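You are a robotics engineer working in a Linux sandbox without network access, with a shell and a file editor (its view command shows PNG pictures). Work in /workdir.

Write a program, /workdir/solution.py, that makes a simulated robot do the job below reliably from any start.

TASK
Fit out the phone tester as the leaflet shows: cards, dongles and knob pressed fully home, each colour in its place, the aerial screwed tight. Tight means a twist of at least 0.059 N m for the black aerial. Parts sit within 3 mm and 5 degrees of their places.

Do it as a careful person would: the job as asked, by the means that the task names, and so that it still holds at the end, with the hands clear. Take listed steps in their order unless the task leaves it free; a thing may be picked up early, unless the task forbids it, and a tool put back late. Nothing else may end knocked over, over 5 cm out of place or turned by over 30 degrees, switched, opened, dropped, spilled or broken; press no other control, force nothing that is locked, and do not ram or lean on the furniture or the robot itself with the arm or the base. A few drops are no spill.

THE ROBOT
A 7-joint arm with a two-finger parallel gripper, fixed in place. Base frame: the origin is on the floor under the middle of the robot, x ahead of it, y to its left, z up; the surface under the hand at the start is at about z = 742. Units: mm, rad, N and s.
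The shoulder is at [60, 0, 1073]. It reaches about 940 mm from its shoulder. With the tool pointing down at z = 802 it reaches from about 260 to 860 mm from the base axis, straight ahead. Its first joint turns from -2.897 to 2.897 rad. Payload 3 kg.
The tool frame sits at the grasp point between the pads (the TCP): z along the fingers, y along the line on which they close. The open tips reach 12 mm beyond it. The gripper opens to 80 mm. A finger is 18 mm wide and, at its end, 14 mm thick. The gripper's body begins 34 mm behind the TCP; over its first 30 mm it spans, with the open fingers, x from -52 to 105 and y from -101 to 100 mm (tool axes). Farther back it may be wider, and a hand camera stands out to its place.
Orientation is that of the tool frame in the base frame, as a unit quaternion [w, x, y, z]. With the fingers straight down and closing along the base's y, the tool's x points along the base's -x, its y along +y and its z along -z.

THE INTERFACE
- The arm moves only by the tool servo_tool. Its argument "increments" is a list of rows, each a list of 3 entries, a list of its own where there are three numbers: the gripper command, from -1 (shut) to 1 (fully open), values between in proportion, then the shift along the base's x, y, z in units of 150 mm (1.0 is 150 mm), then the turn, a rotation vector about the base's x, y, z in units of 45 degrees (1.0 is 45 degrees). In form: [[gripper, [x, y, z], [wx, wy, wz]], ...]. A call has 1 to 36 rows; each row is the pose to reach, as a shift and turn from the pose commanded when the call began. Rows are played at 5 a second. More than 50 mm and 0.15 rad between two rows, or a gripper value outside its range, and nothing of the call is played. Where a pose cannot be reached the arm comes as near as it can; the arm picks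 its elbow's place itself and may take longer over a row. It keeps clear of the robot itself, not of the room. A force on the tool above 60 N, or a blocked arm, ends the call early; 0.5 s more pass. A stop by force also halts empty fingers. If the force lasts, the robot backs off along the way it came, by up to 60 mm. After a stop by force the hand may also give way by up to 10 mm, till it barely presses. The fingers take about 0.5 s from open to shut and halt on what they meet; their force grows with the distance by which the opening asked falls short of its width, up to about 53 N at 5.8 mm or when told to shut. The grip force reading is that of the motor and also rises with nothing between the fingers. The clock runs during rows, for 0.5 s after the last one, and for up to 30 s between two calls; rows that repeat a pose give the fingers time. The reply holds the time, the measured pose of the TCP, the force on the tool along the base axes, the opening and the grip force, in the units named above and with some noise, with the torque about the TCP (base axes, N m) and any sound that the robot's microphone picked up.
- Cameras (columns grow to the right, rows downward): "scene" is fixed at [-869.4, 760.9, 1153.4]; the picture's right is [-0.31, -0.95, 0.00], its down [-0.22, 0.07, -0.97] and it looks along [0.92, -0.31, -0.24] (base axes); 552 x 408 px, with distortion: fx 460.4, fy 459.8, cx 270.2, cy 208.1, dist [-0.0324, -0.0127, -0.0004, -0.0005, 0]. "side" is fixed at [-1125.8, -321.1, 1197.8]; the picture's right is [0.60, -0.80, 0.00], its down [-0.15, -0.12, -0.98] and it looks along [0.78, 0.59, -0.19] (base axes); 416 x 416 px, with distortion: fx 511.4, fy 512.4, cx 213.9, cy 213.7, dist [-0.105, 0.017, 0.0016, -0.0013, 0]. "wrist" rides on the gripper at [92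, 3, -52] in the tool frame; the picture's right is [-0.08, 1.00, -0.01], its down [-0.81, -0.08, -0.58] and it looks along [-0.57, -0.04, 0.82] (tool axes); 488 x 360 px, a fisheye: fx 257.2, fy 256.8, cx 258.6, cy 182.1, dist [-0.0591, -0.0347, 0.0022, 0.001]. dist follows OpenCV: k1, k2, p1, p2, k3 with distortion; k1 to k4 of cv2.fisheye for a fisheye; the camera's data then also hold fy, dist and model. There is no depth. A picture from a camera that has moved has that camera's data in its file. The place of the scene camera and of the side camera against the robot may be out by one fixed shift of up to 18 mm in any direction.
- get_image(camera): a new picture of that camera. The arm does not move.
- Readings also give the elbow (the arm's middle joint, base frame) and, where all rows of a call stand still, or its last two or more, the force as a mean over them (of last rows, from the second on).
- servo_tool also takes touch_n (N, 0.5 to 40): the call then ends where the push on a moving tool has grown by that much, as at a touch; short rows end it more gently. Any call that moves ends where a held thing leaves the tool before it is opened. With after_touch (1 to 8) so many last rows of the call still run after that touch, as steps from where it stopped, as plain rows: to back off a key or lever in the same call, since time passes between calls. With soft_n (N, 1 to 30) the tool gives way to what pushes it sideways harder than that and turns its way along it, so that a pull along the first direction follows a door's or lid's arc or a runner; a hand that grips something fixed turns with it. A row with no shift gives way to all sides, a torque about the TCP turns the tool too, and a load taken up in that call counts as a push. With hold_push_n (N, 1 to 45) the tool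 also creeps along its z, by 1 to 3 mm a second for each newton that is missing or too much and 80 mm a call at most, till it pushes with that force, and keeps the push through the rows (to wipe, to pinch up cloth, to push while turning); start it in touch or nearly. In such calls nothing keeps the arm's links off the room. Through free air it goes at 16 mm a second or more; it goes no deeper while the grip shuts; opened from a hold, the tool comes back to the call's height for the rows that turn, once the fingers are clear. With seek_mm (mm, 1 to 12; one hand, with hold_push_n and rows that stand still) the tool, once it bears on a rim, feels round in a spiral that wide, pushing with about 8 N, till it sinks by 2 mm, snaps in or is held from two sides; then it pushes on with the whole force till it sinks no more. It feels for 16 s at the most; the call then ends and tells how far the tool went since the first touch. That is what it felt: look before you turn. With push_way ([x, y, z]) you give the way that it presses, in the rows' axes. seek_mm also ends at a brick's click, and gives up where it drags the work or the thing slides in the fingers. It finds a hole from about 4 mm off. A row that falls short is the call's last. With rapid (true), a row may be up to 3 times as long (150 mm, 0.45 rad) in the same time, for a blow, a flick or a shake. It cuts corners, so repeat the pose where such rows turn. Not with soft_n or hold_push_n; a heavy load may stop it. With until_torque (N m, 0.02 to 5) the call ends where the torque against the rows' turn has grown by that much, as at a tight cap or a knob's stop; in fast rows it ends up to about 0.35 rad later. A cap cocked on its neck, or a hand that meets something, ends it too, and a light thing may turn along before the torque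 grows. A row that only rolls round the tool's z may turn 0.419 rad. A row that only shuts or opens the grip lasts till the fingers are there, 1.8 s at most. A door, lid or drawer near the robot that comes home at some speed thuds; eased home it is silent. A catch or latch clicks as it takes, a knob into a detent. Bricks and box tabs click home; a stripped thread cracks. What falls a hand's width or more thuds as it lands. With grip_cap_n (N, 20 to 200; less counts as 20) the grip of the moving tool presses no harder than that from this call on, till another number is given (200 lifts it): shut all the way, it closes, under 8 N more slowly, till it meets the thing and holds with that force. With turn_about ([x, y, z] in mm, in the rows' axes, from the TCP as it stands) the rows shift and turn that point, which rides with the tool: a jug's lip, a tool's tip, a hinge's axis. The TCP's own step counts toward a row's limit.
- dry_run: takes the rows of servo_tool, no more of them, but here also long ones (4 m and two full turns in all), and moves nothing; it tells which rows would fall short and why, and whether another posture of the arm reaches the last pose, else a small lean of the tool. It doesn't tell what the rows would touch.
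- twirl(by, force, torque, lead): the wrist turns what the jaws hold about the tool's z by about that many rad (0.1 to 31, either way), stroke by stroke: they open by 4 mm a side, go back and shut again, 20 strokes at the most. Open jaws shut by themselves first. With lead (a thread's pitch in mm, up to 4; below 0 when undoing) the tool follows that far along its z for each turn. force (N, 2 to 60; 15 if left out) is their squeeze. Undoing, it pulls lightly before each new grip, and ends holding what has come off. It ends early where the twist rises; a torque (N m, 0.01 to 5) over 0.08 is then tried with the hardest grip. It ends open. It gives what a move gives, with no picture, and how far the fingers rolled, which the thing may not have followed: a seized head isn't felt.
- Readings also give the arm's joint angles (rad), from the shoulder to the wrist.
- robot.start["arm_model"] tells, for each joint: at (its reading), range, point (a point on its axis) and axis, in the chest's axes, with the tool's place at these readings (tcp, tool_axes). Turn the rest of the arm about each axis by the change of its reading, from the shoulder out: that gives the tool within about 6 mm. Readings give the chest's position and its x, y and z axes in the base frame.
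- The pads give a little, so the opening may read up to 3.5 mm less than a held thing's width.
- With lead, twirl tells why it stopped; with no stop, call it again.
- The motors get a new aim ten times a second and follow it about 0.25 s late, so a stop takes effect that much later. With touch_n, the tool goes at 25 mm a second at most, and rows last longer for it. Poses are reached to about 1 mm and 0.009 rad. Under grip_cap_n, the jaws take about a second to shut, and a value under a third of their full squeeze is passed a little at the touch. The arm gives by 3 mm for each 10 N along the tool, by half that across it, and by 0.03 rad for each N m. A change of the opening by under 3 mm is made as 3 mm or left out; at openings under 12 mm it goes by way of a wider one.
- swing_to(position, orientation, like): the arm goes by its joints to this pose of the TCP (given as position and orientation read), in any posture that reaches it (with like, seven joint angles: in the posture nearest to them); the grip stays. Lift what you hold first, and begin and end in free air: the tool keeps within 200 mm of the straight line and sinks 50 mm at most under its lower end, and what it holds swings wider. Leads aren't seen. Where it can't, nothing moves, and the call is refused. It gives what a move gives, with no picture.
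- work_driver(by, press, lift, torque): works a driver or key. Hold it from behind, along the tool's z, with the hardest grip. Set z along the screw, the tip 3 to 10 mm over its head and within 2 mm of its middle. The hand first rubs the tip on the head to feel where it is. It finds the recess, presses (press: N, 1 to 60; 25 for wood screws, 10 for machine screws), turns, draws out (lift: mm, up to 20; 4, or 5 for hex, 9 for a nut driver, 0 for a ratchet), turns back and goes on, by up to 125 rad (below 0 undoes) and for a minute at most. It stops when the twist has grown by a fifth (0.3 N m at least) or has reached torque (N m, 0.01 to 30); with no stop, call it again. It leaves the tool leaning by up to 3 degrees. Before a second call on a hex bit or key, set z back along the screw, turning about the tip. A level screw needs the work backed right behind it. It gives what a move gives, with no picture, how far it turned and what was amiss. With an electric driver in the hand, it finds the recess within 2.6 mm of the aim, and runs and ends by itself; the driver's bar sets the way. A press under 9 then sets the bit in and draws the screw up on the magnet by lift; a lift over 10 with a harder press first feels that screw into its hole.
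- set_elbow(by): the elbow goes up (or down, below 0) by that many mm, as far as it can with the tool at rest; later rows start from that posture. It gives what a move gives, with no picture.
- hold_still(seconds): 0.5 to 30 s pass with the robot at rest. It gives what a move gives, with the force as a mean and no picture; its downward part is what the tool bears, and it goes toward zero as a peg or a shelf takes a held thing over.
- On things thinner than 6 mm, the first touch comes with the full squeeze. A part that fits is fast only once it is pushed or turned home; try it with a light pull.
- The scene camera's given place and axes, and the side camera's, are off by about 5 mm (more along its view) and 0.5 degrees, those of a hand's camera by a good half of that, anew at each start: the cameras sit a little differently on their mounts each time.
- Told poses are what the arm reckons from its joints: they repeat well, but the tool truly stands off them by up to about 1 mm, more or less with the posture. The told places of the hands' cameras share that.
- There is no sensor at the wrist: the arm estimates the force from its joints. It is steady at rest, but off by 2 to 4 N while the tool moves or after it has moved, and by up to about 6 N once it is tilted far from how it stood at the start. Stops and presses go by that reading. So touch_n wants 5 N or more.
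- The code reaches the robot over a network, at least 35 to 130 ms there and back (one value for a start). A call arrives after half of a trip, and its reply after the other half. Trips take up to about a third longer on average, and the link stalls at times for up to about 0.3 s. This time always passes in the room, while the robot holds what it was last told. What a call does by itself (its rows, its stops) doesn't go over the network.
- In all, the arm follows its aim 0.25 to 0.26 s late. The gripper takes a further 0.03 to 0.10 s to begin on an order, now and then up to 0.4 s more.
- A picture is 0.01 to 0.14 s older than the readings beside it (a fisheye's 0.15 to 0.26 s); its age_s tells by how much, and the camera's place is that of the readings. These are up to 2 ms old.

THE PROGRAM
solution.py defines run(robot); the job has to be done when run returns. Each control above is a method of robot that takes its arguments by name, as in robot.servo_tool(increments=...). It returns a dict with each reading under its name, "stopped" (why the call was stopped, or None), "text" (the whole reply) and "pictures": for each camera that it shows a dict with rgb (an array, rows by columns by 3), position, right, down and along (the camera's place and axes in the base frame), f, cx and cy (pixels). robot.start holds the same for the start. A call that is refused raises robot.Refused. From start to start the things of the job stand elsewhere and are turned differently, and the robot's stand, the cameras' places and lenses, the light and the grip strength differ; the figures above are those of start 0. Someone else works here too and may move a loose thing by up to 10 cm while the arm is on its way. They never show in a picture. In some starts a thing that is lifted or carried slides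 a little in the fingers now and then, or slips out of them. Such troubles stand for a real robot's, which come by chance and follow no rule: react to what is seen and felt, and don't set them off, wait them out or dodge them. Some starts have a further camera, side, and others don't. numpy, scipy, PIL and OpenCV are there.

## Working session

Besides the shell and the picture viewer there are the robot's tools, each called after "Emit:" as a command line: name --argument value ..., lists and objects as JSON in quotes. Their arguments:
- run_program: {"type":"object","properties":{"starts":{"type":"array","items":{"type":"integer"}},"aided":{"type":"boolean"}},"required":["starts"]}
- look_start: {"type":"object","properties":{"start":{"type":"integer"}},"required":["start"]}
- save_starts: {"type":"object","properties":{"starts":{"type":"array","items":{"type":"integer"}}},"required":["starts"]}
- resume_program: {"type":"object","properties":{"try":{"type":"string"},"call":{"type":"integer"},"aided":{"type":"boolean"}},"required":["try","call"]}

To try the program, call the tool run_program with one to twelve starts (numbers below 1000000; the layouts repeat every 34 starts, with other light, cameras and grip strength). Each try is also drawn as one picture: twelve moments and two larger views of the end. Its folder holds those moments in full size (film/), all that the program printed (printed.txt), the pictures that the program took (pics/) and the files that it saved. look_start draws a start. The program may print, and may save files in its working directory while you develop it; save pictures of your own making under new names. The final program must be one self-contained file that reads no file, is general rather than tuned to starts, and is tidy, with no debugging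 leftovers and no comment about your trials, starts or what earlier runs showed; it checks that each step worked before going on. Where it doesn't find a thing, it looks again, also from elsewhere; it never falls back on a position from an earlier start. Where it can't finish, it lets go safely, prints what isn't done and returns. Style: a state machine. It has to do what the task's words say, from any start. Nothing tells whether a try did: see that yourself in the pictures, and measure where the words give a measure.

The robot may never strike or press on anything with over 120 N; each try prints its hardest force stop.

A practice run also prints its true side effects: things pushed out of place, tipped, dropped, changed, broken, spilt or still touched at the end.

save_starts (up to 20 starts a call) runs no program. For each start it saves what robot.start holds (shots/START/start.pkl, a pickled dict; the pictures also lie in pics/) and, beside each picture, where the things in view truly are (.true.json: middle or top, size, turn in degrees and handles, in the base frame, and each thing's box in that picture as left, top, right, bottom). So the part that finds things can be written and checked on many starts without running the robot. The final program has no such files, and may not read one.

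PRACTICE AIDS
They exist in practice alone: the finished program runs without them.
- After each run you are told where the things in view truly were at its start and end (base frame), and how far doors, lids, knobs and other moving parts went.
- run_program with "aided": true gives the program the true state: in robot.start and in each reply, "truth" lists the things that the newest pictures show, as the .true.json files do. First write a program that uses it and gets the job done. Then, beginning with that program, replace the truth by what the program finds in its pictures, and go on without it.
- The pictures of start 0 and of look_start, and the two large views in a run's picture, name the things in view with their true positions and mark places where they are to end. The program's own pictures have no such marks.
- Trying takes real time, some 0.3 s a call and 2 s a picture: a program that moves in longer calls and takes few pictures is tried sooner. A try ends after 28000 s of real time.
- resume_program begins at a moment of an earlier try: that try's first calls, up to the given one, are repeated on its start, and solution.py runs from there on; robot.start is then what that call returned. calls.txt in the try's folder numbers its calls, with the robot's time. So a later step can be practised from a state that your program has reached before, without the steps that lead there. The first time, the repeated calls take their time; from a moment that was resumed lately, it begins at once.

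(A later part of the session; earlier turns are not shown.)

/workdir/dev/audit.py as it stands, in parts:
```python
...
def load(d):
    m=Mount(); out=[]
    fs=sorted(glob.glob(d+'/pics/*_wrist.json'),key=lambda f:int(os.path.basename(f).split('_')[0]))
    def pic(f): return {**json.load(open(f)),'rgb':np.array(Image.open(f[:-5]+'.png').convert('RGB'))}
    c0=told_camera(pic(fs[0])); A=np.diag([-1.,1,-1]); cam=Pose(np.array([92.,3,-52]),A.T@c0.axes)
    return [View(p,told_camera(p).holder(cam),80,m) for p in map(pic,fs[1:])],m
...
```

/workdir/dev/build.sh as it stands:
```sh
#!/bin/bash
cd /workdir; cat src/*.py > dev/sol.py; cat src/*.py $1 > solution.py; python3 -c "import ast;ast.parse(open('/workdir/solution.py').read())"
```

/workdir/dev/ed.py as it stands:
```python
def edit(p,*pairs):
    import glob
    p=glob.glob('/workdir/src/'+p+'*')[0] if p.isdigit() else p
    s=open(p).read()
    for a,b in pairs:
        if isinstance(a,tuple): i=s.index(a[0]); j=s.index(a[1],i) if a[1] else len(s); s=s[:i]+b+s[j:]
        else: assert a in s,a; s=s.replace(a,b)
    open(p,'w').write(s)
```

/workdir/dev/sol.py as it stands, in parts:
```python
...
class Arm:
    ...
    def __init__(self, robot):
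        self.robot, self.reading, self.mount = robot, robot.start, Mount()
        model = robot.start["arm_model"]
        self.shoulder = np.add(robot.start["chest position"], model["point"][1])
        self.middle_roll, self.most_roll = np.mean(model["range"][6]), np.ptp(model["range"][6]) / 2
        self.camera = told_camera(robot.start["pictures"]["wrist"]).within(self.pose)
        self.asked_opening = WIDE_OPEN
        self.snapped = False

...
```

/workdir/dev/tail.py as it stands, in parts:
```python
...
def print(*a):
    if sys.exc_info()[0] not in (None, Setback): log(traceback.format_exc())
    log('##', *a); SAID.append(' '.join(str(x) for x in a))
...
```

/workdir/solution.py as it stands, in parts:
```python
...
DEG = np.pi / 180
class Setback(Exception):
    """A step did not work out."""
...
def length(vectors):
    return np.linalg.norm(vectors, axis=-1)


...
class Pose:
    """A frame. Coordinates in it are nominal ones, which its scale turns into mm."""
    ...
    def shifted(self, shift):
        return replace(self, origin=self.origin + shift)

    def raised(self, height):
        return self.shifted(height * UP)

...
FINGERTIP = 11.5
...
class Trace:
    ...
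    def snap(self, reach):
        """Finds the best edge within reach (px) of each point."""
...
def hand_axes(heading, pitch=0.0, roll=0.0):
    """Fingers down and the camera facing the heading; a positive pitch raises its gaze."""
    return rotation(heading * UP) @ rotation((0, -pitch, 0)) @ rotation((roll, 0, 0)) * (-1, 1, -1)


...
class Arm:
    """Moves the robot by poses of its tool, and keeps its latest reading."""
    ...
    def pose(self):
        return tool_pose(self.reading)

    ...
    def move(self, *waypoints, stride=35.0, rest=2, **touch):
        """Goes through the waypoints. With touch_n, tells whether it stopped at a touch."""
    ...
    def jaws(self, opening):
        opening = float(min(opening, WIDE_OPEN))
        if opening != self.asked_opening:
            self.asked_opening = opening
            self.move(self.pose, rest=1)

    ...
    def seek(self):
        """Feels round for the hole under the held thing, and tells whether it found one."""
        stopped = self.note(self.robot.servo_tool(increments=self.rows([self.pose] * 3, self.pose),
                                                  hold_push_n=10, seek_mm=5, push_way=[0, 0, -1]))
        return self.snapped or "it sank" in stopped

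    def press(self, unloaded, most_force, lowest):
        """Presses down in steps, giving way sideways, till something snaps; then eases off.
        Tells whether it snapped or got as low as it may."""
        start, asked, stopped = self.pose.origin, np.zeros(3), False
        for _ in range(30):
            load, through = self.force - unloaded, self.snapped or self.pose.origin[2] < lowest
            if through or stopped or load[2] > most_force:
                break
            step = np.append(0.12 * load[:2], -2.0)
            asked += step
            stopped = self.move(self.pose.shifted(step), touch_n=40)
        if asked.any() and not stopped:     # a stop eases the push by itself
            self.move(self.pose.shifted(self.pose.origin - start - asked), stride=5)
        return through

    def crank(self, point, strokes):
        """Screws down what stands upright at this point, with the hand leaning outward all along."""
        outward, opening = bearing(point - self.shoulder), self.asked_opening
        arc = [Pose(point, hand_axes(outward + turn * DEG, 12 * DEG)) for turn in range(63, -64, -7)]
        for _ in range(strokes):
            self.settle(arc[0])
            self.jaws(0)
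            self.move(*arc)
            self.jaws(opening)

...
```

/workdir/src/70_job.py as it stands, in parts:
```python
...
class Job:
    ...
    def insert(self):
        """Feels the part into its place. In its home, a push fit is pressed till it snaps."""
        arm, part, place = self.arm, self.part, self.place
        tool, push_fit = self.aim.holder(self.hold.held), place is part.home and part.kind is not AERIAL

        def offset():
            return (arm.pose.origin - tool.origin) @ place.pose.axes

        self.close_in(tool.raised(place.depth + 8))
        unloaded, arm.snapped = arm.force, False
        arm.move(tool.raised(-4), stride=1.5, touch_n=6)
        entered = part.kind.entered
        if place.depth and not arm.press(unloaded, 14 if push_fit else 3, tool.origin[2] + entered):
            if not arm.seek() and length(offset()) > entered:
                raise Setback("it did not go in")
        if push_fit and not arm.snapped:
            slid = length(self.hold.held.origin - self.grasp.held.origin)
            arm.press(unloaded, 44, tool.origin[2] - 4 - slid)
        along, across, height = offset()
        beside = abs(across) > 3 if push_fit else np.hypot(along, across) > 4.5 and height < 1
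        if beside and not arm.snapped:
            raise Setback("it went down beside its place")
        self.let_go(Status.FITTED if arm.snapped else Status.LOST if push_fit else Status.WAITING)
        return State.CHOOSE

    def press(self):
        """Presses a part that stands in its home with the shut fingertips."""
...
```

Emit:
run_program --starts '[216,217,218,219,220,221,222,223,224,225,226,227]'

```text
start 216: the program ran to its end; ended at 673 s after 341 calls; force stops 0; side effects: none; picture: runs/037_start216/film.png
truly, at the start (base frame, mm): green test card middle [533.0, -73.0, 763.0], turned 15.0 degrees; red test card middle [623.0, -50.0, 763.0], turned 15.0 degrees; black test card middle [668.0, -38.0, 763.0], turned -165.0 degrees; blue test card middle [579.0, -61.0, 763.0], turned 15.0 degrees; yellow dongle middle [718.0, -407.0, 765.0], turned 15.0 degrees; orange dongle middle [763.0, -395.0, 765.0], turned 15.0 degrees; white dongle middle [627.0, -431.0, 765.0], turned 15.0 degrees; purple dongle middle [673.0, -419.0, 765.0], turned 15.0 degrees; black aerial middle [542.0, -304.0, 778.0], turned -75.0 degrees; silver knob middle [756.0, -356.0, 742.0], turned -103.0 degrees
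truly, at the end (base frame, mm): green test card middle [679.0, -151.0, 786.0], turned -75.0 degrees; red test card middle [688.0, -187.0, 786.0], turned -75.0 degrees; black test card middle [697.0, -222.0, 786.0], turned -75.0 degrees; blue test card middle [707.0, -258.0, 786.0], turned -75.0 degrees; yellow dongle middle [616.0, -168.0, 786.0], turned 105.0 degrees; orange dongle middle [625.0, -204.0, 786.0], turned 105.0 degrees; white dongle middle [635.0, -239.0, 786.0], turned 105.0 degrees; purple dongle middle [644.0, -274.0, 786.0], turned 105.0 degrees; black aerial middle [723.0, -297.0, 806.0], turned -6.0 degrees; silver knob middle [658.0, -315.0, 773.0], turned 51.0 degrees; tester leaflet middle [914.0, -186.0, 862.0], turned -96.0 degrees; duster middle [740.0, -578.0, 755.0], its own corners [[758.0, -607.0, 735.0], [813.0, -529.0, 735.0], [814.0, -584.0, 755.0], [649.0, -630.0, 735.0]], 19% lying open
INSERT knob: it did not go in
INSERT knob: it did not go in
The tester is fitted out.

start 217: the program ran to its end; ended at 573 s after 286 calls; force stops 0; side effects: none; picture: runs/037_start217/film.png
truly, at the start (base frame, mm): green test card middle [104.0, 721.0, 769.0], turned 36.0 degrees; red test card middle [67.0, 694.0, 769.0], turned 36.0 degrees; black test card middle [141.0, 748.0, 769.0], turned -144.0 degrees; blue test card middle [30.0, 666.0, 769.0], turned 36.0 degrees; yellow dongle middle [323.0, 423.0, 772.0], turned -144.0 degrees; orange dongle middle [286.0, 396.0, 772.0], turned -144.0 degrees; white dongle middle [361.0, 450.0, 772.0], turned 36.0 degrees; purple dongle middle [249.0, 368.0, 772.0], turned 36.0 degrees; black aerial middle [122.0, 455.0, 785.0], turned -54.0 degrees; silver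 knob middle [-21.0, 565.0, 749.0], turned 15.0 degrees; duster middle [407.0, 273.0, 762.0], its own corners [[435.0, 253.0, 742.0], [457.0, 345.0, 742.0], [478.0, 294.0, 762.0], [341.0, 191.0, 742.0]], 19% lying open; tester leaflet middle [469.0, 702.0, 883.0], turned -42.0 degrees
truly, at the end (base frame, mm): green test card middle [194.0, 645.0, 793.0], turned -54.0 degrees; red test card middle [215.0, 616.0, 793.0], turned -54.0 degrees; black test card middle [236.0, 588.0, 794.0], turned -54.0 degrees; blue test card middle [258.0, 558.0, 792.0], turned -54.0 degrees; yellow dongle middle [142.0, 607.0, 793.0], turned -54.0 degrees; orange dongle middle [163.0, 578.0, 792.0], turned 126.0 degrees; white dongle middle [185.0, 549.0, 792.0], turned -53.0 degrees; purple dongle middle [206.0, 520.0, 792.0], turned -54.0 degrees; black aerial middle [287.0, 528.0, 812.0], turned 126.0 degrees; silver knob middle [234.0, 488.0, 779.0], turned 1.0 degrees; tester leaflet middle [469.0, 702.0, 883.0], turned -42.0 degrees; duster middle [407.0, 273.0, 762.0], its own corners [[435.0, 253.0, 742.0], [457.0, 345.0, 742.0], [478.0, 294.0, 762.0], [341.0, 191.0, 742.0]], 19% lying open
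The tester is fitted out.

start 218: the program ran to its end; ended at 510 s after 262 calls; force stops 0; side effects: none; picture: runs/037_start218/film.png
truly, at the start (base frame, mm): green test card middle [285.0, 602.0, 773.0], turned 81.0 degrees; red test card middle [278.0, 556.0, 773.0], turned 81.0 degrees; black test card middle [292.0, 649.0, 773.0], turned -99.0 degrees; blue test card middle [271.0, 509.0, 773.0], turned 81.0 degrees; yellow dongle middle [644.0, 500.0, 775.0], turned 81.0 degrees; purple dongle middle [658.0, 594.0, 775.0], turned 81.0 degrees; white dongle middle [637.0, 453.0, 775.0], turned 81.0 degrees; orange dongle middle [651.0, 547.0, 775.0], turned 81.0 degrees; black aerial middle [478.0, 432.0, 788.0], turned -4.0 degrees; silver knob middle [317.0, 694.0, 751.0], turned -55.0 degrees
truly, at the end (base frame, mm): green test card middle [400.0, 613.0, 797.0], turned -9.0 degrees; red test card middle [436.0, 607.0, 796.0], turned -9.0 degrees; black test card middle [473.0, 602.0, 797.0], turned -9.0 degrees; blue test card middle [510.0, 596.0, 796.0], turned -9.0 degrees; yellow dongle middle [390.0, 548.0, 796.0], turned -9.0 degrees; purple dongle middle [426.0, 542.0, 796.0], turned -9.0 degrees; white dongle middle [463.0, 537.0, 796.0], turned -9.0 degrees; orange dongle middle [500.0, 531.0, 796.0], turned -9.0 degrees; black aerial middle [553.0, 596.0, 816.0], turned -121.0 degrees; silver knob middle [543.0, 529.0, 782.0], turned 3.0 degrees; tester leaflet middle [564.0, 836.0, 886.0], turned -8.0 degrees; duster middle [816.0, 499.0, 764.0], its own corners [[850.0, 505.0, 744.0], [801.0, 585.0, 745.0], [851.0, 565.0, 764.0], [827.0, 395.0, 744.0]], 19% lying open
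The tester is fitted out.

start 219: the program ran to its end; ended at 776 s after 396 calls; force stops 0; side effects: none; picture: runs/037_start219/film.png
truly, at the start (base frame, mm): green test card middle [93.0, 630.0, 758.0], turned 98.0 degrees; red test card middle [106.0, 545.0, 758.0], turned 98.0 degrees; black test card middle [99.0, 588.0, 758.0], turned 98.0 degrees; blue test card middle [87.0, 674.0, 758.0], turned -82.0 degrees; yellow dongle middle [453.0, 727.0, 761.0], turned 98.0 degrees; orange dongle middle [459.0, 684.0, 761.0], turned 98.0 degrees; white dongle middle [472.0, 598.0, 761.0], turned 98.0 degrees; purple dongle middle [466.0, 641.0, 761.0], turned 98.0 degrees; black aerial middle [329.0, 517.0, 773.0], turned 13.0 degrees; silver knob middle [467.0, 518.0, 739.0], turned 20.0 degrees
truly, at the end (base frame, mm): green test card middle [206.0, 674.0, 780.0], turned 8.0 degrees; red test card middle [240.0, 679.0, 780.0], turned 8.0 degrees; black test card middle [274.0, 684.0, 780.0], turned 8.0 degrees; blue test card middle [307.0, 689.0, 780.0], turned 8.0 degrees; yellow dongle middle [215.0, 614.0, 780.0], turned 8.0 degrees; orange dongle middle [249.0, 619.0, 780.0], turned 8.0 degrees; white dongle middle [282.0, 624.0, 780.0], turned 8.0 degrees; purple dongle middle [316.0, 629.0, 780.0], turned 8.0 degrees; black aerial middle [346.0, 700.0, 799.0], turned -168.0 degrees; silver knob middle [355.0, 638.0, 768.0], turned 95.0 degrees; tester leaflet middle [196.0, 864.0, 856.0], turned 13.0 degrees; duster middle [631.0, 688.0, 753.0], its own corners [[662.0, 703.0, 732.0], [591.0, 766.0, 733.0], [646.0, 761.0, 753.0], [672.0, 591.0, 732.0]], 19% lying open
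PICK orange dongle: it slipped out of the fingers
CARRY orange dongle: it slipped out of the fingers
The tester is fitted out.

start 220: the program ran to its end; ended at 600 s after 316 calls; force stops 0; side effects: none; picture: runs/037_start220/film.png
truly, at the start (base frame, mm): green test card middle [459.0, 507.0, 765.0], turned 53.0 degrees; red test card middle [405.0, 436.0, 765.0], turned 53.0 degrees; black test card middle [486.0, 543.0, 765.0], turned -127.0 degrees; blue test card middle [433.0, 472.0, 765.0], turned 53.0 degrees; yellow dongle middle [728.0, 249.0, 768.0], turned 53.0 degrees; purple dongle middle [755.0, 285.0, 768.0], turned -127.0 degrees; white dongle middle [782.0, 321.0, 768.0], turned 53.0 degrees; orange dongle middle [701.0, 213.0, 768.0], turned -127.0 degrees; black aerial middle [553.0, 258.0, 780.0], turned -37.0 degrees; silver knob middle [516.0, 238.0, 745.0], turned 62.0 degrees
truly, at the end (base frame, mm): green test card middle [568.0, 460.0, 788.0], turned -37.0 degrees; red test card middle [596.0, 438.0, 788.0], turned -37.0 degrees; black test card middle [624.0, 417.0, 788.0], turned -37.0 degrees; blue test card middle [652.0, 396.0, 788.0], turned -37.0 degrees; yellow dongle middle [530.0, 409.0, 787.0], turned -37.0 degrees; purple dongle middle [558.0, 388.0, 787.0], turned 143.0 degrees; white dongle middle [587.0, 367.0, 788.0], turned -37.0 degrees; orange dongle middle [615.0, 346.0, 789.0], turned 143.0 degrees; black aerial middle [688.0, 376.0, 807.0], turned 50.0 degrees; silver knob middle [650.0, 324.0, 775.0], turned 18.0 degrees; tester leaflet middle [797.0, 596.0, 880.0], turned -55.0 degrees; duster middle [878.0, 165.0, 759.0], its own corners [[910.0, 154.0, 738.0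], [906.0, 248.0, 739.0], [940.0, 206.0, 759.0], [838.0, 68.0, 738.0]], 19% lying open
The tester is fitted out.

start 221: the program ran to its end; ended at 638 s after 326 calls; force stops 0; side effects: none; picture: runs/037_start221/film.png
truly, at the start (base frame, mm): green test card middle [64.0, 557.0, 769.0], turned -88.0 degrees; red test card middle [61.0, 643.0, 769.0], turned 92.0 degrees; black test card middle [65.0, 513.0, 769.0], turned -88.0 degrees; blue test card middle [62.0, 600.0, 769.0], turned -88.0 degrees; yellow dongle middle [434.0, 567.0, 772.0], turned 92.0 degrees; purple dongle middle [431.0, 654.0, 772.0], turned 92.0 degrees; white dongle middle [435.0, 524.0, 772.0], turned 92.0 degrees; orange dongle middle [432.0, 611.0, 772.0], turned 92.0 degrees; black aerial middle [284.0, 461.0, 784.0], turned 5.0 degrees; silver knob middle [429.0, 453.0, 750.0], turned 67.0 degrees
truly, at the end (base frame, mm): green test card middle [180.0, 630.0, 791.0], turned 2.0 degrees; red test card middle [214.0, 631.0, 791.0], turned 2.0 degrees; black test card middle [248.0, 632.0, 792.0], turned 2.0 degrees; blue test card middle [282.0, 633.0, 791.0], turned 2.0 degrees; yellow dongle middle [181.0, 570.0, 791.0], turned 2.0 degrees; purple dongle middle [216.0, 571.0, 791.0], turned -178.0 degrees; white dongle middle [250.0, 572.0, 791.0], turned 2.0 degrees; orange dongle middle [284.0, 573.0, 791.0], turned 2.0 degrees; black aerial middle [321.0, 640.0, 810.0], turned 23.0 degrees; silver knob middle [323.0, 577.0, 778.0], turned 143.0 degrees; tester leaflet middle [250.0, 874.0, 883.0], turned -17.0 degrees; duster middle [603.0, 595.0, 763.0], its own corners [[636.0, 607.0, 743.0], [573.0, 677.0, 744.0], [626.0, 666.0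, 763.0], [633.0, 494.0, 743.0]], 19% lying open
The tester is fitted out.

start 222: the program ran to its end; ended at 602 s after 312 calls; force stops 1, the hardest at 60 N; side effects: none; picture: runs/037_start222/film.png
truly, at the start (base frame, mm): green test card middle [102.0, 715.0, 779.0], turned 95.0 degrees; red test card middle [106.0, 667.0, 779.0], turned 95.0 degrees; black test card middle [113.0, 573.0, 779.0], turned -85.0 degrees; blue test card middle [109.0, 621.0, 779.0], turned 95.0 degrees; yellow dongle middle [475.0, 697.0, 782.0], turned 95.0 degrees; orange dongle middle [471.0, 744.0, 782.0], turned 95.0 degrees; white dongle middle [482.0, 602.0, 782.0], turned 95.0 degrees; purple dongle middle [478.0, 650.0, 782.0], turned 95.0 degrees; black aerial middle [341.0, 542.0, 795.0], turned 5.0 degrees; silver knob middle [404.0, 528.0, 758.0], turned -151.0 degrees
truly, at the end (base frame, mm): green test card middle [215.0, 704.0, 804.0], turned 5.0 degrees; red test card middle [252.0, 707.0, 803.0], turned 5.0 degrees; black test card middle [289.0, 709.0, 804.0], turned 5.0 degrees; blue test card middle [326.0, 713.0, 804.0], turned 5.0 degrees; yellow dongle middle [220.0, 638.0, 803.0], turned 4.0 degrees; orange dongle middle [257.0, 641.0, 803.0], turned -176.0 degrees; white dongle middle [294.0, 643.0, 803.0], turned 4.0 degrees; purple dongle middle [331.0, 647.0, 803.0], turned 4.0 degrees; black aerial middle [369.0, 722.0, 823.0], turned 66.0 degrees; silver knob middle [374.0, 654.0, 789.0], turned -106.0 degrees; tester leaflet middle [336.0, 904.0, 893.0], turned 1.0 degrees; duster middle [646.0, 688.0, 771.0], its own corners [[678.0, 701.0, 751.0], [612.0, 768.0, 751.0], [666.0, 760.0, 771.0],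 [681.0, 588.0, 751.0]], 19% lying open
The tester is fitted out.

start 223: the program ran to its end; ended at 622 s after 329 calls; force stops 0; side effects: none; picture: runs/037_start223/film.png
truly, at the start (base frame, mm): green test card middle [49.0, 567.0, 775.0], turned 95.0 degrees; red test card middle [53.0, 521.0, 775.0], turned 95.0 degrees; black test card middle [42.0, 656.0, 775.0], turned -85.0 degrees; blue test card middle [45.0, 612.0, 775.0], turned 95.0 degrees; yellow dongle middle [418.0, 596.0, 778.0], turned 95.0 degrees; orange dongle middle [414.0, 641.0, 778.0], turned 95.0 degrees; white dongle middle [422.0, 551.0, 778.0], turned 95.0 degrees; purple dongle middle [411.0, 686.0, 778.0], turned 95.0 degrees; black aerial middle [281.0, 487.0, 790.0], turned 5.0 degrees; silver knob middle [19.0, 757.0, 755.0], turned 54.0 degrees
truly, at the end (base frame, mm): green test card middle [159.0, 648.0, 798.0], turned 5.0 degrees; red test card middle [193.0, 651.0, 798.0], turned 5.0 degrees; black test card middle [229.0, 654.0, 798.0], turned 5.0 degrees; blue test card middle [264.0, 656.0, 798.0], turned 5.0 degrees; yellow dongle middle [163.0, 585.0, 798.0], turned 5.0 degrees; orange dongle middle [199.0, 588.0, 798.0], turned 5.0 degrees; white dongle middle [234.0, 590.0, 798.0], turned 4.0 degrees; purple dongle middle [269.0, 594.0, 798.0], turned 5.0 degrees; black aerial middle [305.0, 665.0, 817.0], turned 124.0 degrees; silver knob middle [310.0, 601.0, 785.0], turned -110.0 degrees; tester leaflet middle [267.0, 853.0, 887.0], turned 0.0 degrees; duster middle [586.0, 634.0, 768.0], its own corners [[618.0, 647.0, 748.0], [551.0, 714.0, 749.0], [605.0, 706.0, 768.0], [621.0, 535.0, 748.0]], 19% lying open
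The tester is fitted out.

start 224: the program ran to its end; ended at 547 s after 273 calls; force stops 0; side effects: none; picture: runs/037_start224/film.png
truly, at the start (base frame, mm): green test card middle [83.0, 593.0, 767.0], turned 91.0 degrees; red test card middle [84.0, 548.0, 767.0], turned -89.0 degrees; black test card middle [84.0, 501.0, 767.0], turned -89.0 degrees; blue test card middle [82.0, 640.0, 767.0], turned -89.0 degrees; yellow dongle middle [453.0, 601.0, 770.0], turned 91.0 degrees; orange dongle middle [452.0, 647.0, 770.0], turned 91.0 degrees; white dongle middle [454.0, 508.0, 770.0], turned 91.0 degrees; purple dongle middle [453.0, 554.0, 770.0], turned 91.0 degrees; black aerial middle [310.0, 455.0, 782.0], turned 1.0 degrees; silver knob middle [338.0, 400.0, 746.0], turned -155.0 degrees; duster middle [623.0, 581.0, 759.0], its own corners [[656.0, 593.0, 739.0], [594.0, 664.0, 740.0], [647.0, 652.0, 759.0], [652.0, 480.0, 739.0]], 19% lying open; tester leaflet middle [316.0, 803.0, 879.0], turned -8.0 degrees
truly, at the end (base frame, mm): green test card middle [196.0, 623.0, 790.0], turned 1.0 degrees; red test card middle [232.0, 624.0, 790.0], turned 1.0 degrees; black test card middle [268.0, 624.0, 790.0], turned 1.0 degrees; blue test card middle [304.0, 625.0, 791.0], turned 1.0 degrees; yellow dongle middle [197.0, 559.0, 790.0], turned 1.0 degrees; orange dongle middle [234.0, 560.0, 790.0], turned -179.0 degrees; white dongle middle [269.0, 560.0, 790.0], turned 1.0 degrees; purple dongle middle [306.0, 561.0, 790.0], turned 1.0 degrees; black aerial middle [346.0, 632.0, 810.0], turned 77.0 degrees; silver knob middle [348.0, 565.0, 777.0], turned -51.0 degrees; tester leaflet middle [316.0, 803.0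, 879.0], turned -8.0 degrees; duster middle [623.0, 581.0, 759.0], its own corners [[656.0, 593.0, 739.0], [594.0, 664.0, 740.0], [647.0, 652.0, 759.0], [652.0, 480.0, 739.0]], 19% lying open
The tester is fitted out.

start 225: the program ran to its end; ended at 727 s after 405 calls; force stops 0; side effects: none; picture: runs/037_start225/film.png
truly, at the start (base frame, mm): green test card middle [627.0, -62.0, 757.0], turned 13.0 degrees; red test card middle [544.0, -82.0, 757.0], turned 13.0 degrees; black test card middle [669.0, -52.0, 757.0], turned -167.0 degrees; blue test card middle [585.0, -72.0, 757.0], turned 13.0 degrees; yellow dongle middle [628.0, -442.0, 759.0], turned 13.0 degrees; orange dongle middle [712.0, -422.0, 759.0], turned 13.0 degrees; white dongle middle [754.0, -413.0, 759.0], turned -167.0 degrees; purple dongle middle [670.0, -432.0, 759.0], turned -167.0 degrees; black aerial middle [541.0, -314.0, 771.0], turned -77.0 degrees; silver knob middle [706.0, -469.0, 738.0], turned -42.0 degrees
truly, at the end (base frame, mm): green test card middle [681.0, -172.0, 778.0], turned -77.0 degrees; red test card middle [689.0, -205.0, 778.0], turned -77.0 degrees; black test card middle [696.0, -237.0, 778.0], turned -77.0 degrees; blue test card middle [704.0, -270.0, 778.0], turned -77.0 degrees; yellow dongle middle [622.0, -185.0, 778.0], turned 103.0 degrees; orange dongle middle [630.0, -218.0, 778.0], turned 103.0 degrees; white dongle middle [638.0, -251.0, 778.0], turned -77.0 degrees; purple dongle middle [646.0, -284.0, 778.0], turned -77.0 degrees; black aerial middle [718.0, -307.0, 797.0], turned 26.0 degrees; silver knob middle [658.0, -322.0, 766.0], turned 93.0 degrees; tester leaflet middle [961.0, -251.0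, 873.0], turned -66.0 degrees; duster middle [731.0, -593.0, 751.0], its own corners [[749.0, -623.0, 731.0], [806.0, -547.0, 731.0], [806.0, -601.0, 751.0], [639.0, -643.0, 731.0]], 19% lying open
PICK aerial: it slipped out of the fingers
The tester is fitted out.

start 226: the program ran to its end; ended at 654 s after 328 calls; force stops 0; side effects: none; picture: runs/037_start226/film.png
truly, at the start (base frame, mm): green test card middle [288.0, 627.0, 765.0], turned 77.0 degrees; red test card middle [265.0, 530.0, 765.0], turned 77.0 degrees; black test card middle [299.0, 676.0, 765.0], turned -103.0 degrees; blue test card middle [276.0, 579.0, 765.0], turned 77.0 degrees; yellow dongle middle [659.0, 591.0, 768.0], turned 77.0 degrees; purple dongle middle [637.0, 494.0, 768.0], turned 77.0 degrees; white dongle middle [625.0, 446.0, 768.0], turned 77.0 degrees; orange dongle middle [648.0, 543.0, 768.0], turned 77.0 degrees; black aerial middle [474.0, 434.0, 782.0], turned -13.0 degrees; silver knob middle [418.0, 445.0, 743.0], turned -175.0 degrees
truly, at the end (base frame, mm): green test card middle [399.0, 630.0, 790.0], turned -13.0 degrees; red test card middle [437.0, 620.0, 791.0], turned -13.0 degrees; black test card middle [475.0, 612.0, 791.0], turned -13.0 degrees; blue test card middle [513.0, 603.0, 790.0], turned -13.0 degrees; yellow dongle middle [383.0, 562.0, 791.0], turned -13.0 degrees; purple dongle middle [421.0, 553.0, 790.0], turned -13.0 degrees; white dongle middle [459.0, 544.0, 791.0], turned -13.0 degrees; orange dongle middle [497.0, 535.0, 790.0], turned -13.0 degrees; black aerial middle [558.0, 599.0, 811.0], turned 128.0 degrees; silver knob middle [542.0, 529.0, 776.0], turned -40.0 degrees;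 tester leaflet middle [491.0, 837.0, 859.0], turned -13.0 degrees; duster middle [808.0, 481.0, 755.0], its own corners [[843.0, 484.0, 735.0], [800.0, 568.0, 736.0], [849.0, 544.0, 755.0], [812.0, 376.0, 735.0]], 19% lying open
The tester is fitted out.

start 227: the program ran to its end; ended at 710 s after 407 calls; force stops 1, the hardest at 60 N; side effects: none; picture: runs/037_start227/film.png
truly, at the start (base frame, mm): green test card middle [497.0, 554.0, 763.0], turned 59.0 degrees; red test card middle [450.0, 474.0, 763.0], turned 59.0 degrees; black test card middle [521.0, 594.0, 763.0], turned -121.0 degrees; blue test card middle [474.0, 515.0, 763.0], turned 59.0 degrees; yellow dongle middle [792.0, 326.0, 766.0], turned 59.0 degrees; orange dongle middle [816.0, 366.0, 766.0], turned 59.0 degrees; white dongle middle [839.0, 406.0, 766.0], turned -121.0 degrees; purple dongle middle [768.0, 286.0, 766.0], turned -121.0 degrees; black aerial middle [618.0, 317.0, 779.0], turned -31.0 degrees; silver knob middle [686.0, 346.0, 742.0], turned -81.0 degrees
truly, at the end (base frame, mm): green test card middle [608.0, 520.0, 787.0], turned -31.0 degrees; red test card middle [640.0, 502.0, 787.0], turned -31.0 degrees; black test card middle [671.0, 484.0, 787.0], turned -31.0 degrees; blue test card middle [703.0, 465.0, 786.0], turned -31.0 degrees; yellow dongle middle [576.0, 465.0, 786.0], turned -31.0 degrees; orange dongle middle [607.0, 446.0, 786.0], turned 150.0 degrees; white dongle middle [638.0, 427.0, 786.0], turned -30.0 degrees; purple dongle middle [670.0, 409.0, 786.0], turned 149.0 degrees; black aerial middle [742.0, 448.0, 806.0], turned 67.0 degrees; silver knob middle [708.0, 391.0, 773.0], turned 5.0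 degrees; tester leaflet middle [861.0, 640.0, 864.0], turned -11.0 degrees; duster middle [951.0, 260.0, 755.0], its own corners [[985.0, 253.0, 735.0], [969.0, 346.0, 736.0], [1009.0, 308.0, 755.0], [923.0, 159.0, 735.0]], 19% lying open
The tester is fitted out.
```

```bash
cd /workdir; cd dev; timeout 560 python3 audit.py '037*'
```

```text
216 tilt [1 0 0 1 0 0 1 0 0] max off 1.4 min support 0.74
217 tilt [0 0 1 1 1 1 0 2 0] max off 1.8 min support 0.70
218 tilt [1 0 2 0 1 1 0 1 0] max off 2.0 min support 0.77
219 tilt [1 0 0 1 1 1 0 1 0] max off 0.9 min support 0.75
220 tilt [1 1 1 0 1 1 1 1 1] max off 2.3 min support 0.77
221 tilt [1 0 1 0 1 1 0 1 1] max off 2.2 min support 0.77
222 tilt [1 0 1 0 0 0 1 1 0] max off 3.0 min support 0.72
223 tilt [3 1 1 1 1 1 1 1 1] max off 1.1 min support 0.77
224 tilt [1 1 1 1 0 3 1 1 0] max off 1.2 min support 0.72
225 tilt [0 1 0 1 1 0 2 2 0] max off 1.4 min support 0.75
226 tilt [1 2 1 0 0 1 1 1 0] max off 1.0 min support 0.80
227 tilt [1 0 2 0 1 1 1 1 0] max off 1.3 min support 0.79
```

```bash
cd /workdir && tail -4 runs/037_start220/calls.txt && cat > /tmp/exp.py <<'E'


def run(robot):
    np.set_printoptions(precision=1, suppress=True)
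    arm = Arm(robot)
    def truth(tag):
        r = robot.get_image(camera='wrist')
        print(tag, [(t['name'][:6], t['centre'][2], t['foot_top_z'], t['tilt']) for t in r['truth'] if 'dongle' in t['name']])
    truth('before')
    axes = hand_axes(53 * DEG, 0.15)
    for name, xy in (('orange', (615, 346)), ('purple', (558, 388))):
        top = Pose(np.array([*xy, 812 + FINGERTIP]), axes)
        arm.jaws(0); arm.move(top.raised(70)); arm.move(top.raised(12), stride=10)
        f0, arm.snapped = arm.force, False
        arm.move(top.raised(-4), stride=1.5, touch_n=6); out = []
        for _ in range(14):
            out.append((round(float(arm.pose.origin[2]), 1), round(float((arm.force - f0)[2]))))
            if out[-1][1] > 38: break
            arm.move(arm.pose.shifted(np.append(0.12 * (arm.force - f0)[:2], -2.0)), touch_n=40)
        print(name, out, arm.snapped)
        arm.move(arm.pose.raised(90), stride=10)
    arm.jaws(80); truth('after')
E
dev/build.sh /tmp/exp.py
```

```text
313 595.0 s servo_tool
314 595.0 s get_image
315 596.5 s dry_run
316 599.9 s servo_tool
```

Emit:
resume_program --try "037_start220" --call 316 --aided true

```text
start 220: the program crashed; ended at 600 s after 0 calls; force stops 0; side effects: none; picture: runs/038_start220/film.png
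truly, at the start (base frame, mm): green test card middle [459.0, 507.0, 765.0], turned 53.0 degrees; red test card middle [405.0, 436.0, 765.0], turned 53.0 degrees; black test card middle [486.0, 543.0, 765.0], turned -127.0 degrees; blue test card middle [433.0, 472.0, 765.0], turned 53.0 degrees; yellow dongle middle [728.0, 249.0, 768.0], turned 53.0 degrees; purple dongle middle [755.0, 285.0, 768.0], turned -127.0 degrees; white dongle middle [782.0, 321.0, 768.0], turned 53.0 degrees; orange dongle middle [701.0, 213.0, 768.0], turned -127.0 degrees; black aerial middle [553.0, 258.0, 780.0], turned -37.0 degrees; silver knob middle [516.0, 238.0, 745.0], turned 62.0 degrees
truly, at the end (base frame, mm): green test card middle [568.0, 460.0, 788.0], turned -37.0 degrees; red test card middle [596.0, 438.0, 788.0], turned -37.0 degrees; black test card middle [624.0, 417.0, 788.0], turned -37.0 degrees; blue test card middle [652.0, 396.0, 788.0], turned -37.0 degrees; yellow dongle middle [530.0, 409.0, 787.0], turned -37.0 degrees; purple dongle middle [558.0, 388.0, 787.0], turned 143.0 degrees; white dongle middle [587.0, 367.0, 788.0], turned -37.0 degrees; orange dongle middle [615.0, 346.0, 789.0], turned 143.0 degrees; black aerial middle [688.0, 376.0, 807.0], turned 50.0 degrees; silver knob middle [650.0, 324.0, 775.0], turned 18.0 degrees; tester leaflet middle [797.0, 596.0, 880.0], turned -55.0 degrees; duster middle [878.0, 165.0, 759.0], its own corners [[910.0, 154.0, 738.0], [906.0, 248.0, 739.0], [940.0, 206.0, 759.0], [838.0, 68.0, 738.0]], 19% lying open
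Traceback (most recent call last):
  File "solution.py", line 2128, in run
    arm = Arm(robot)
  File "solution.py", line 1138, in __init__
    self.camera = told_camera(robot.start["pictures"]["wrist"]).within(self.pose)
                              ~~~~~~~~~~~~~~~~~~~~~~~^^^^^^^^^
KeyError: 'wrist'
```

```bash
cd /workdir && python3 - <<'E'
import pickle
st=pickle.load(open('/workdir/runs/035_start50/rec.pkl','rb'))['start']
import json,numpy as np
m=json.dumps(st['arm_model'],default=lambda a:np.asarray(a).tolist())
s=open('/tmp/exp.py').read().replace("    arm = Arm(robot)\n","    robot.start['pictures'] = robot.get_image(camera='wrist')['pictures']; robot.start.setdefault('arm_model', %s)\n    arm = Arm(robot)\n"%m)
open('/tmp/exp.py','w').write(s)
E
dev/build.sh /tmp/exp.py
```

```text
(no output)
```

Emit:
resume_program --try "037_start220" --call 316 --aided true

```text
start 220: the program crashed; ended at 600 s after 1 calls; force stops 0; side effects: none; picture: runs/039_start220/film.png
truly, at the start (base frame, mm): green test card middle [459.0, 507.0, 765.0], turned 53.0 degrees; red test card middle [405.0, 436.0, 765.0], turned 53.0 degrees; black test card middle [486.0, 543.0, 765.0], turned -127.0 degrees; blue test card middle [433.0, 472.0, 765.0], turned 53.0 degrees; yellow dongle middle [728.0, 249.0, 768.0], turned 53.0 degrees; purple dongle middle [755.0, 285.0, 768.0], turned -127.0 degrees; white dongle middle [782.0, 321.0, 768.0], turned 53.0 degrees; orange dongle middle [701.0, 213.0, 768.0], turned -127.0 degrees; black aerial middle [553.0, 258.0, 780.0], turned -37.0 degrees; silver knob middle [516.0, 238.0, 745.0], turned 62.0 degrees
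truly, at the end (base frame, mm): green test card middle [568.0, 460.0, 788.0], turned -37.0 degrees; red test card middle [596.0, 438.0, 788.0], turned -37.0 degrees; black test card middle [624.0, 417.0, 788.0], turned -37.0 degrees; blue test card middle [652.0, 396.0, 788.0], turned -37.0 degrees; yellow dongle middle [530.0, 409.0, 787.0], turned -37.0 degrees; purple dongle middle [558.0, 388.0, 787.0], turned 143.0 degrees; white dongle middle [587.0, 367.0, 788.0], turned -37.0 degrees; orange dongle middle [615.0, 346.0, 789.0], turned 143.0 degrees; black aerial middle [688.0, 376.0, 807.0], turned 50.0 degrees; silver knob middle [650.0, 324.0, 775.0], turned 18.0 degrees; tester leaflet middle [797.0, 596.0, 880.0], turned -55.0 degrees; duster middle [878.0, 165.0, 759.0], its own corners [[910.0, 154.0, 738.0], [906.0, 248.0, 739.0], [940.0, 206.0, 759.0], [838.0, 68.0, 738.0]], 19% lying open
Traceback (most recent call last):
  File "solution.py", line 2128, in run
    robot.start['pictures'] = robot.get_image(camera='wrist')['pictures']; robot.start.setdefault('arm_model', {"at": [0.19024, -0.37891, 0.02496, 2.48221, 0.01065, 1.03865, 0.20787], "range": [[-2.86234, 2.86234], [-1.72788, 1.72788], [-2.86234, 2.86234], [0.10472, 3.03687], [-2.86234, 2.86234], [-0.57596, 3.12414], [-3.64774, 2.07694]], "point": [[60.0, 0.0, 0.0], [60.0, 0.0, 0.0], [-54.8, -22.1, 293.6], [20.1, -5.6, 324.1], [384.5, 72.2, 200.2], [384.5, 72.2, 200.2], [470.6, 90.4, 93.1]], "axis": [[0.0, 0.0, 1.0], [-0.189, 0.982, 0.0], [-0.3633, -0.0699, 0.929], [-0.2118, 0.9773, -0.0092], [0.8429, 0.1779, -0.5077], [-0.2065, 0.9785, 0.0], [-0.0004, -0.0001, -1.0]], "slides": [false, false, false, false, false, false, false], "tcp": [470.6, 90.4, -6.9], "tool_axes": [[-1.0, -0.0002, 0.0004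], [-0.0002, 1.0, -0.0001], [-0.0004, -0.0001, -1.0]]})
                                                                                                                                                                                                                                                                                                                                                                                                                                                                                                                                                                                                                                                                                                                 ^^^^^
NameError: name 'false' is not defined. Did you mean: 'False'?
```

```bash
cd /workdir && sed -i 's/false/False/g' /tmp/exp.py && dev/build.sh /tmp/exp.py
```

```text
(no output)
```

Emit:
resume_program --try "037_start220" --call 316 --aided true

```text
start 220: the program ran to its end; ended at 648 s after 36 calls; force stops 0; side effects: none; picture: runs/040_start220/film.png
truly, at the start (base frame, mm): green test card middle [459.0, 507.0, 765.0], turned 53.0 degrees; red test card middle [405.0, 436.0, 765.0], turned 53.0 degrees; black test card middle [486.0, 543.0, 765.0], turned -127.0 degrees; blue test card middle [433.0, 472.0, 765.0], turned 53.0 degrees; yellow dongle middle [728.0, 249.0, 768.0], turned 53.0 degrees; purple dongle middle [755.0, 285.0, 768.0], turned -127.0 degrees; white dongle middle [782.0, 321.0, 768.0], turned 53.0 degrees; orange dongle middle [701.0, 213.0, 768.0], turned -127.0 degrees; black aerial middle [553.0, 258.0, 780.0], turned -37.0 degrees; silver knob middle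 [516.0, 238.0, 745.0], turned 62.0 degrees
truly, at the end (base frame, mm): green test card middle [568.0, 460.0, 788.0], turned -37.0 degrees; red test card middle [596.0, 438.0, 788.0], turned -37.0 degrees; black test card middle [624.0, 417.0, 788.0], turned -37.0 degrees; blue test card middle [652.0, 396.0, 788.0], turned -37.0 degrees; yellow dongle middle [530.0, 409.0, 787.0], turned -37.0 degrees; purple dongle middle [558.0, 388.0, 788.0], turned 143.0 degrees; white dongle middle [587.0, 367.0, 788.0], turned -37.0 degrees; orange dongle middle [614.0, 345.0, 788.0], turned 143.0 degrees; black aerial middle [688.0, 376.0, 807.0], turned 50.0 degrees; silver knob middle [650.0, 324.0, 775.0], turned 18.0 degrees; tester leaflet middle [797.0, 596.0, 880.0], turned -55.0 degrees; duster middle [878.0, 165.0, 759.0], its own corners [[910.0, 154.0, 738.0], [906.0, 248.0, 739.0], [940.0, 206.0, 759.0], [838.0, 68.0, 738.0]], 19% lying open
before [('yellow', 787.0, [763.0, 812.0], 0), ('purple', 787.0, [763.0, 812.0], 0), ('white ', 788.0, [764.0, 813.0], 0), ('orange', 789.0, [764.0, 813.0], 0)]
orange [(826.5, 0), (826.5, 4), (826.4, 7), (826.4, 11), (825.2, 13), (825.1, 17), (825.1, 20), (825.1, 24), (825.1, 27), (825.1, 29), (825.1, 33), (825.1, 36), (825.0, 40)] False
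purple [(825.4, 0), (825.3, 4), (825.3, 8), (825.3, 11), (825.2, 15), (825.2, 19), (825.2, 22), (825.2, 26), (825.2, 29), (825.1, 33), (825.1, 36), (825.1, 39)] False
after [('yellow', 787.0, [763.0, 812.0], 0), ('purple', 788.0, [763.0, 812.0], 3), ('white ', 788.0, [764.0, 813.0], 0), ('orange', 788.0, [763.0, 813.0], 3)]
```

```bash
cd /workdir/dev && python3 - <<'E'
from ed import edit
edit('50',(('''        """Presses down in steps, giving way sideways, till''','''    def crank'''),
'''        """Presses down in steps, giving way sideways, and then eases off. A snap comes a little
        short of home, so the push goes on till it is firmer than it was before the snap.
        Tells whether the thing snapped or got as low as it may."""
        start, asked, stopped, friction = self.pose.origin, np.zeros(3), False, 6.0
        for _ in range(30):
            load, low = self.force - unloaded, self.pose.origin[2] < lowest
            if not self.snapped:
                friction = max(friction, load[2])
            if low or stopped or load[2] > min(most_force, friction + 4):
                break
            step = np.append(0.12 * load[:2], -2.0)
            asked += step
            stopped = self.move(self.pose.shifted(step), touch_n=40)
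        if asked.any() and not stopped:     # a stop eases the push by itself
            self.move(self.pose.shifted(self.pose.origin - start - asked), stride=5)
        return low or self.snapped

'''))
edit('70',(('''        entered = part.kind.entered
''','''            slid = length'''),
'''        entered, light_push = part.kind.entered, 14 if push_fit else 3
        if place.depth and not (arm.snapped or arm.press(unloaded, light_push, tool.origin[2] + entered)):
            if not arm.seek() and length(offset()) > entered:
                raise Setback("it did not go in")
        if push_fit:
'''),
('In its home, a push fit is pressed till it snaps.','In its home, a push fit is pressed through its snap.'))
E
cd ..; dev/build.sh dev/tail.py; sed -n '/def insert/,/def press/p' src/70_job.py
```

```text
    def insert(self):
        """Feels the part into its place. In its home, a push fit is pressed through its snap."""
        arm, part, place = self.arm, self.part, self.place
        tool, push_fit = self.aim.holder(self.hold.held), place is part.home and part.kind is not AERIAL

        def offset():
            return (arm.pose.origin - tool.origin) @ place.pose.axes

        self.close_in(tool.raised(place.depth + 8))
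        unloaded, arm.snapped = arm.force, False
        arm.move(tool.raised(-4), stride=1.5, touch_n=6)
        entered, light_push = part.kind.entered, 14 if push_fit else 3
        if place.depth and not (arm.snapped or arm.press(unloaded, light_push, tool.origin[2] + entered)):
            if not arm.seek() and length(offset()) > entered:
                raise Setback("it did not go in")
        if push_fit:
            slid = length(self.hold.held.origin - self.grasp.held.origin)
            arm.press(unloaded, 44, tool.origin[2] - 4 - slid)
        along, across, height = offset()
        beside = abs(across) > 3 if push_fit else np.hypot(along, across) > 4.5 and height < 1
        if beside and not arm.snapped:
            raise Setback("it went down beside its place")
        self.let_go(Status.FITTED if arm.snapped else Status.LOST if push_fit else Status.WAITING)
        return State.CHOOSE

    def press(self):
```

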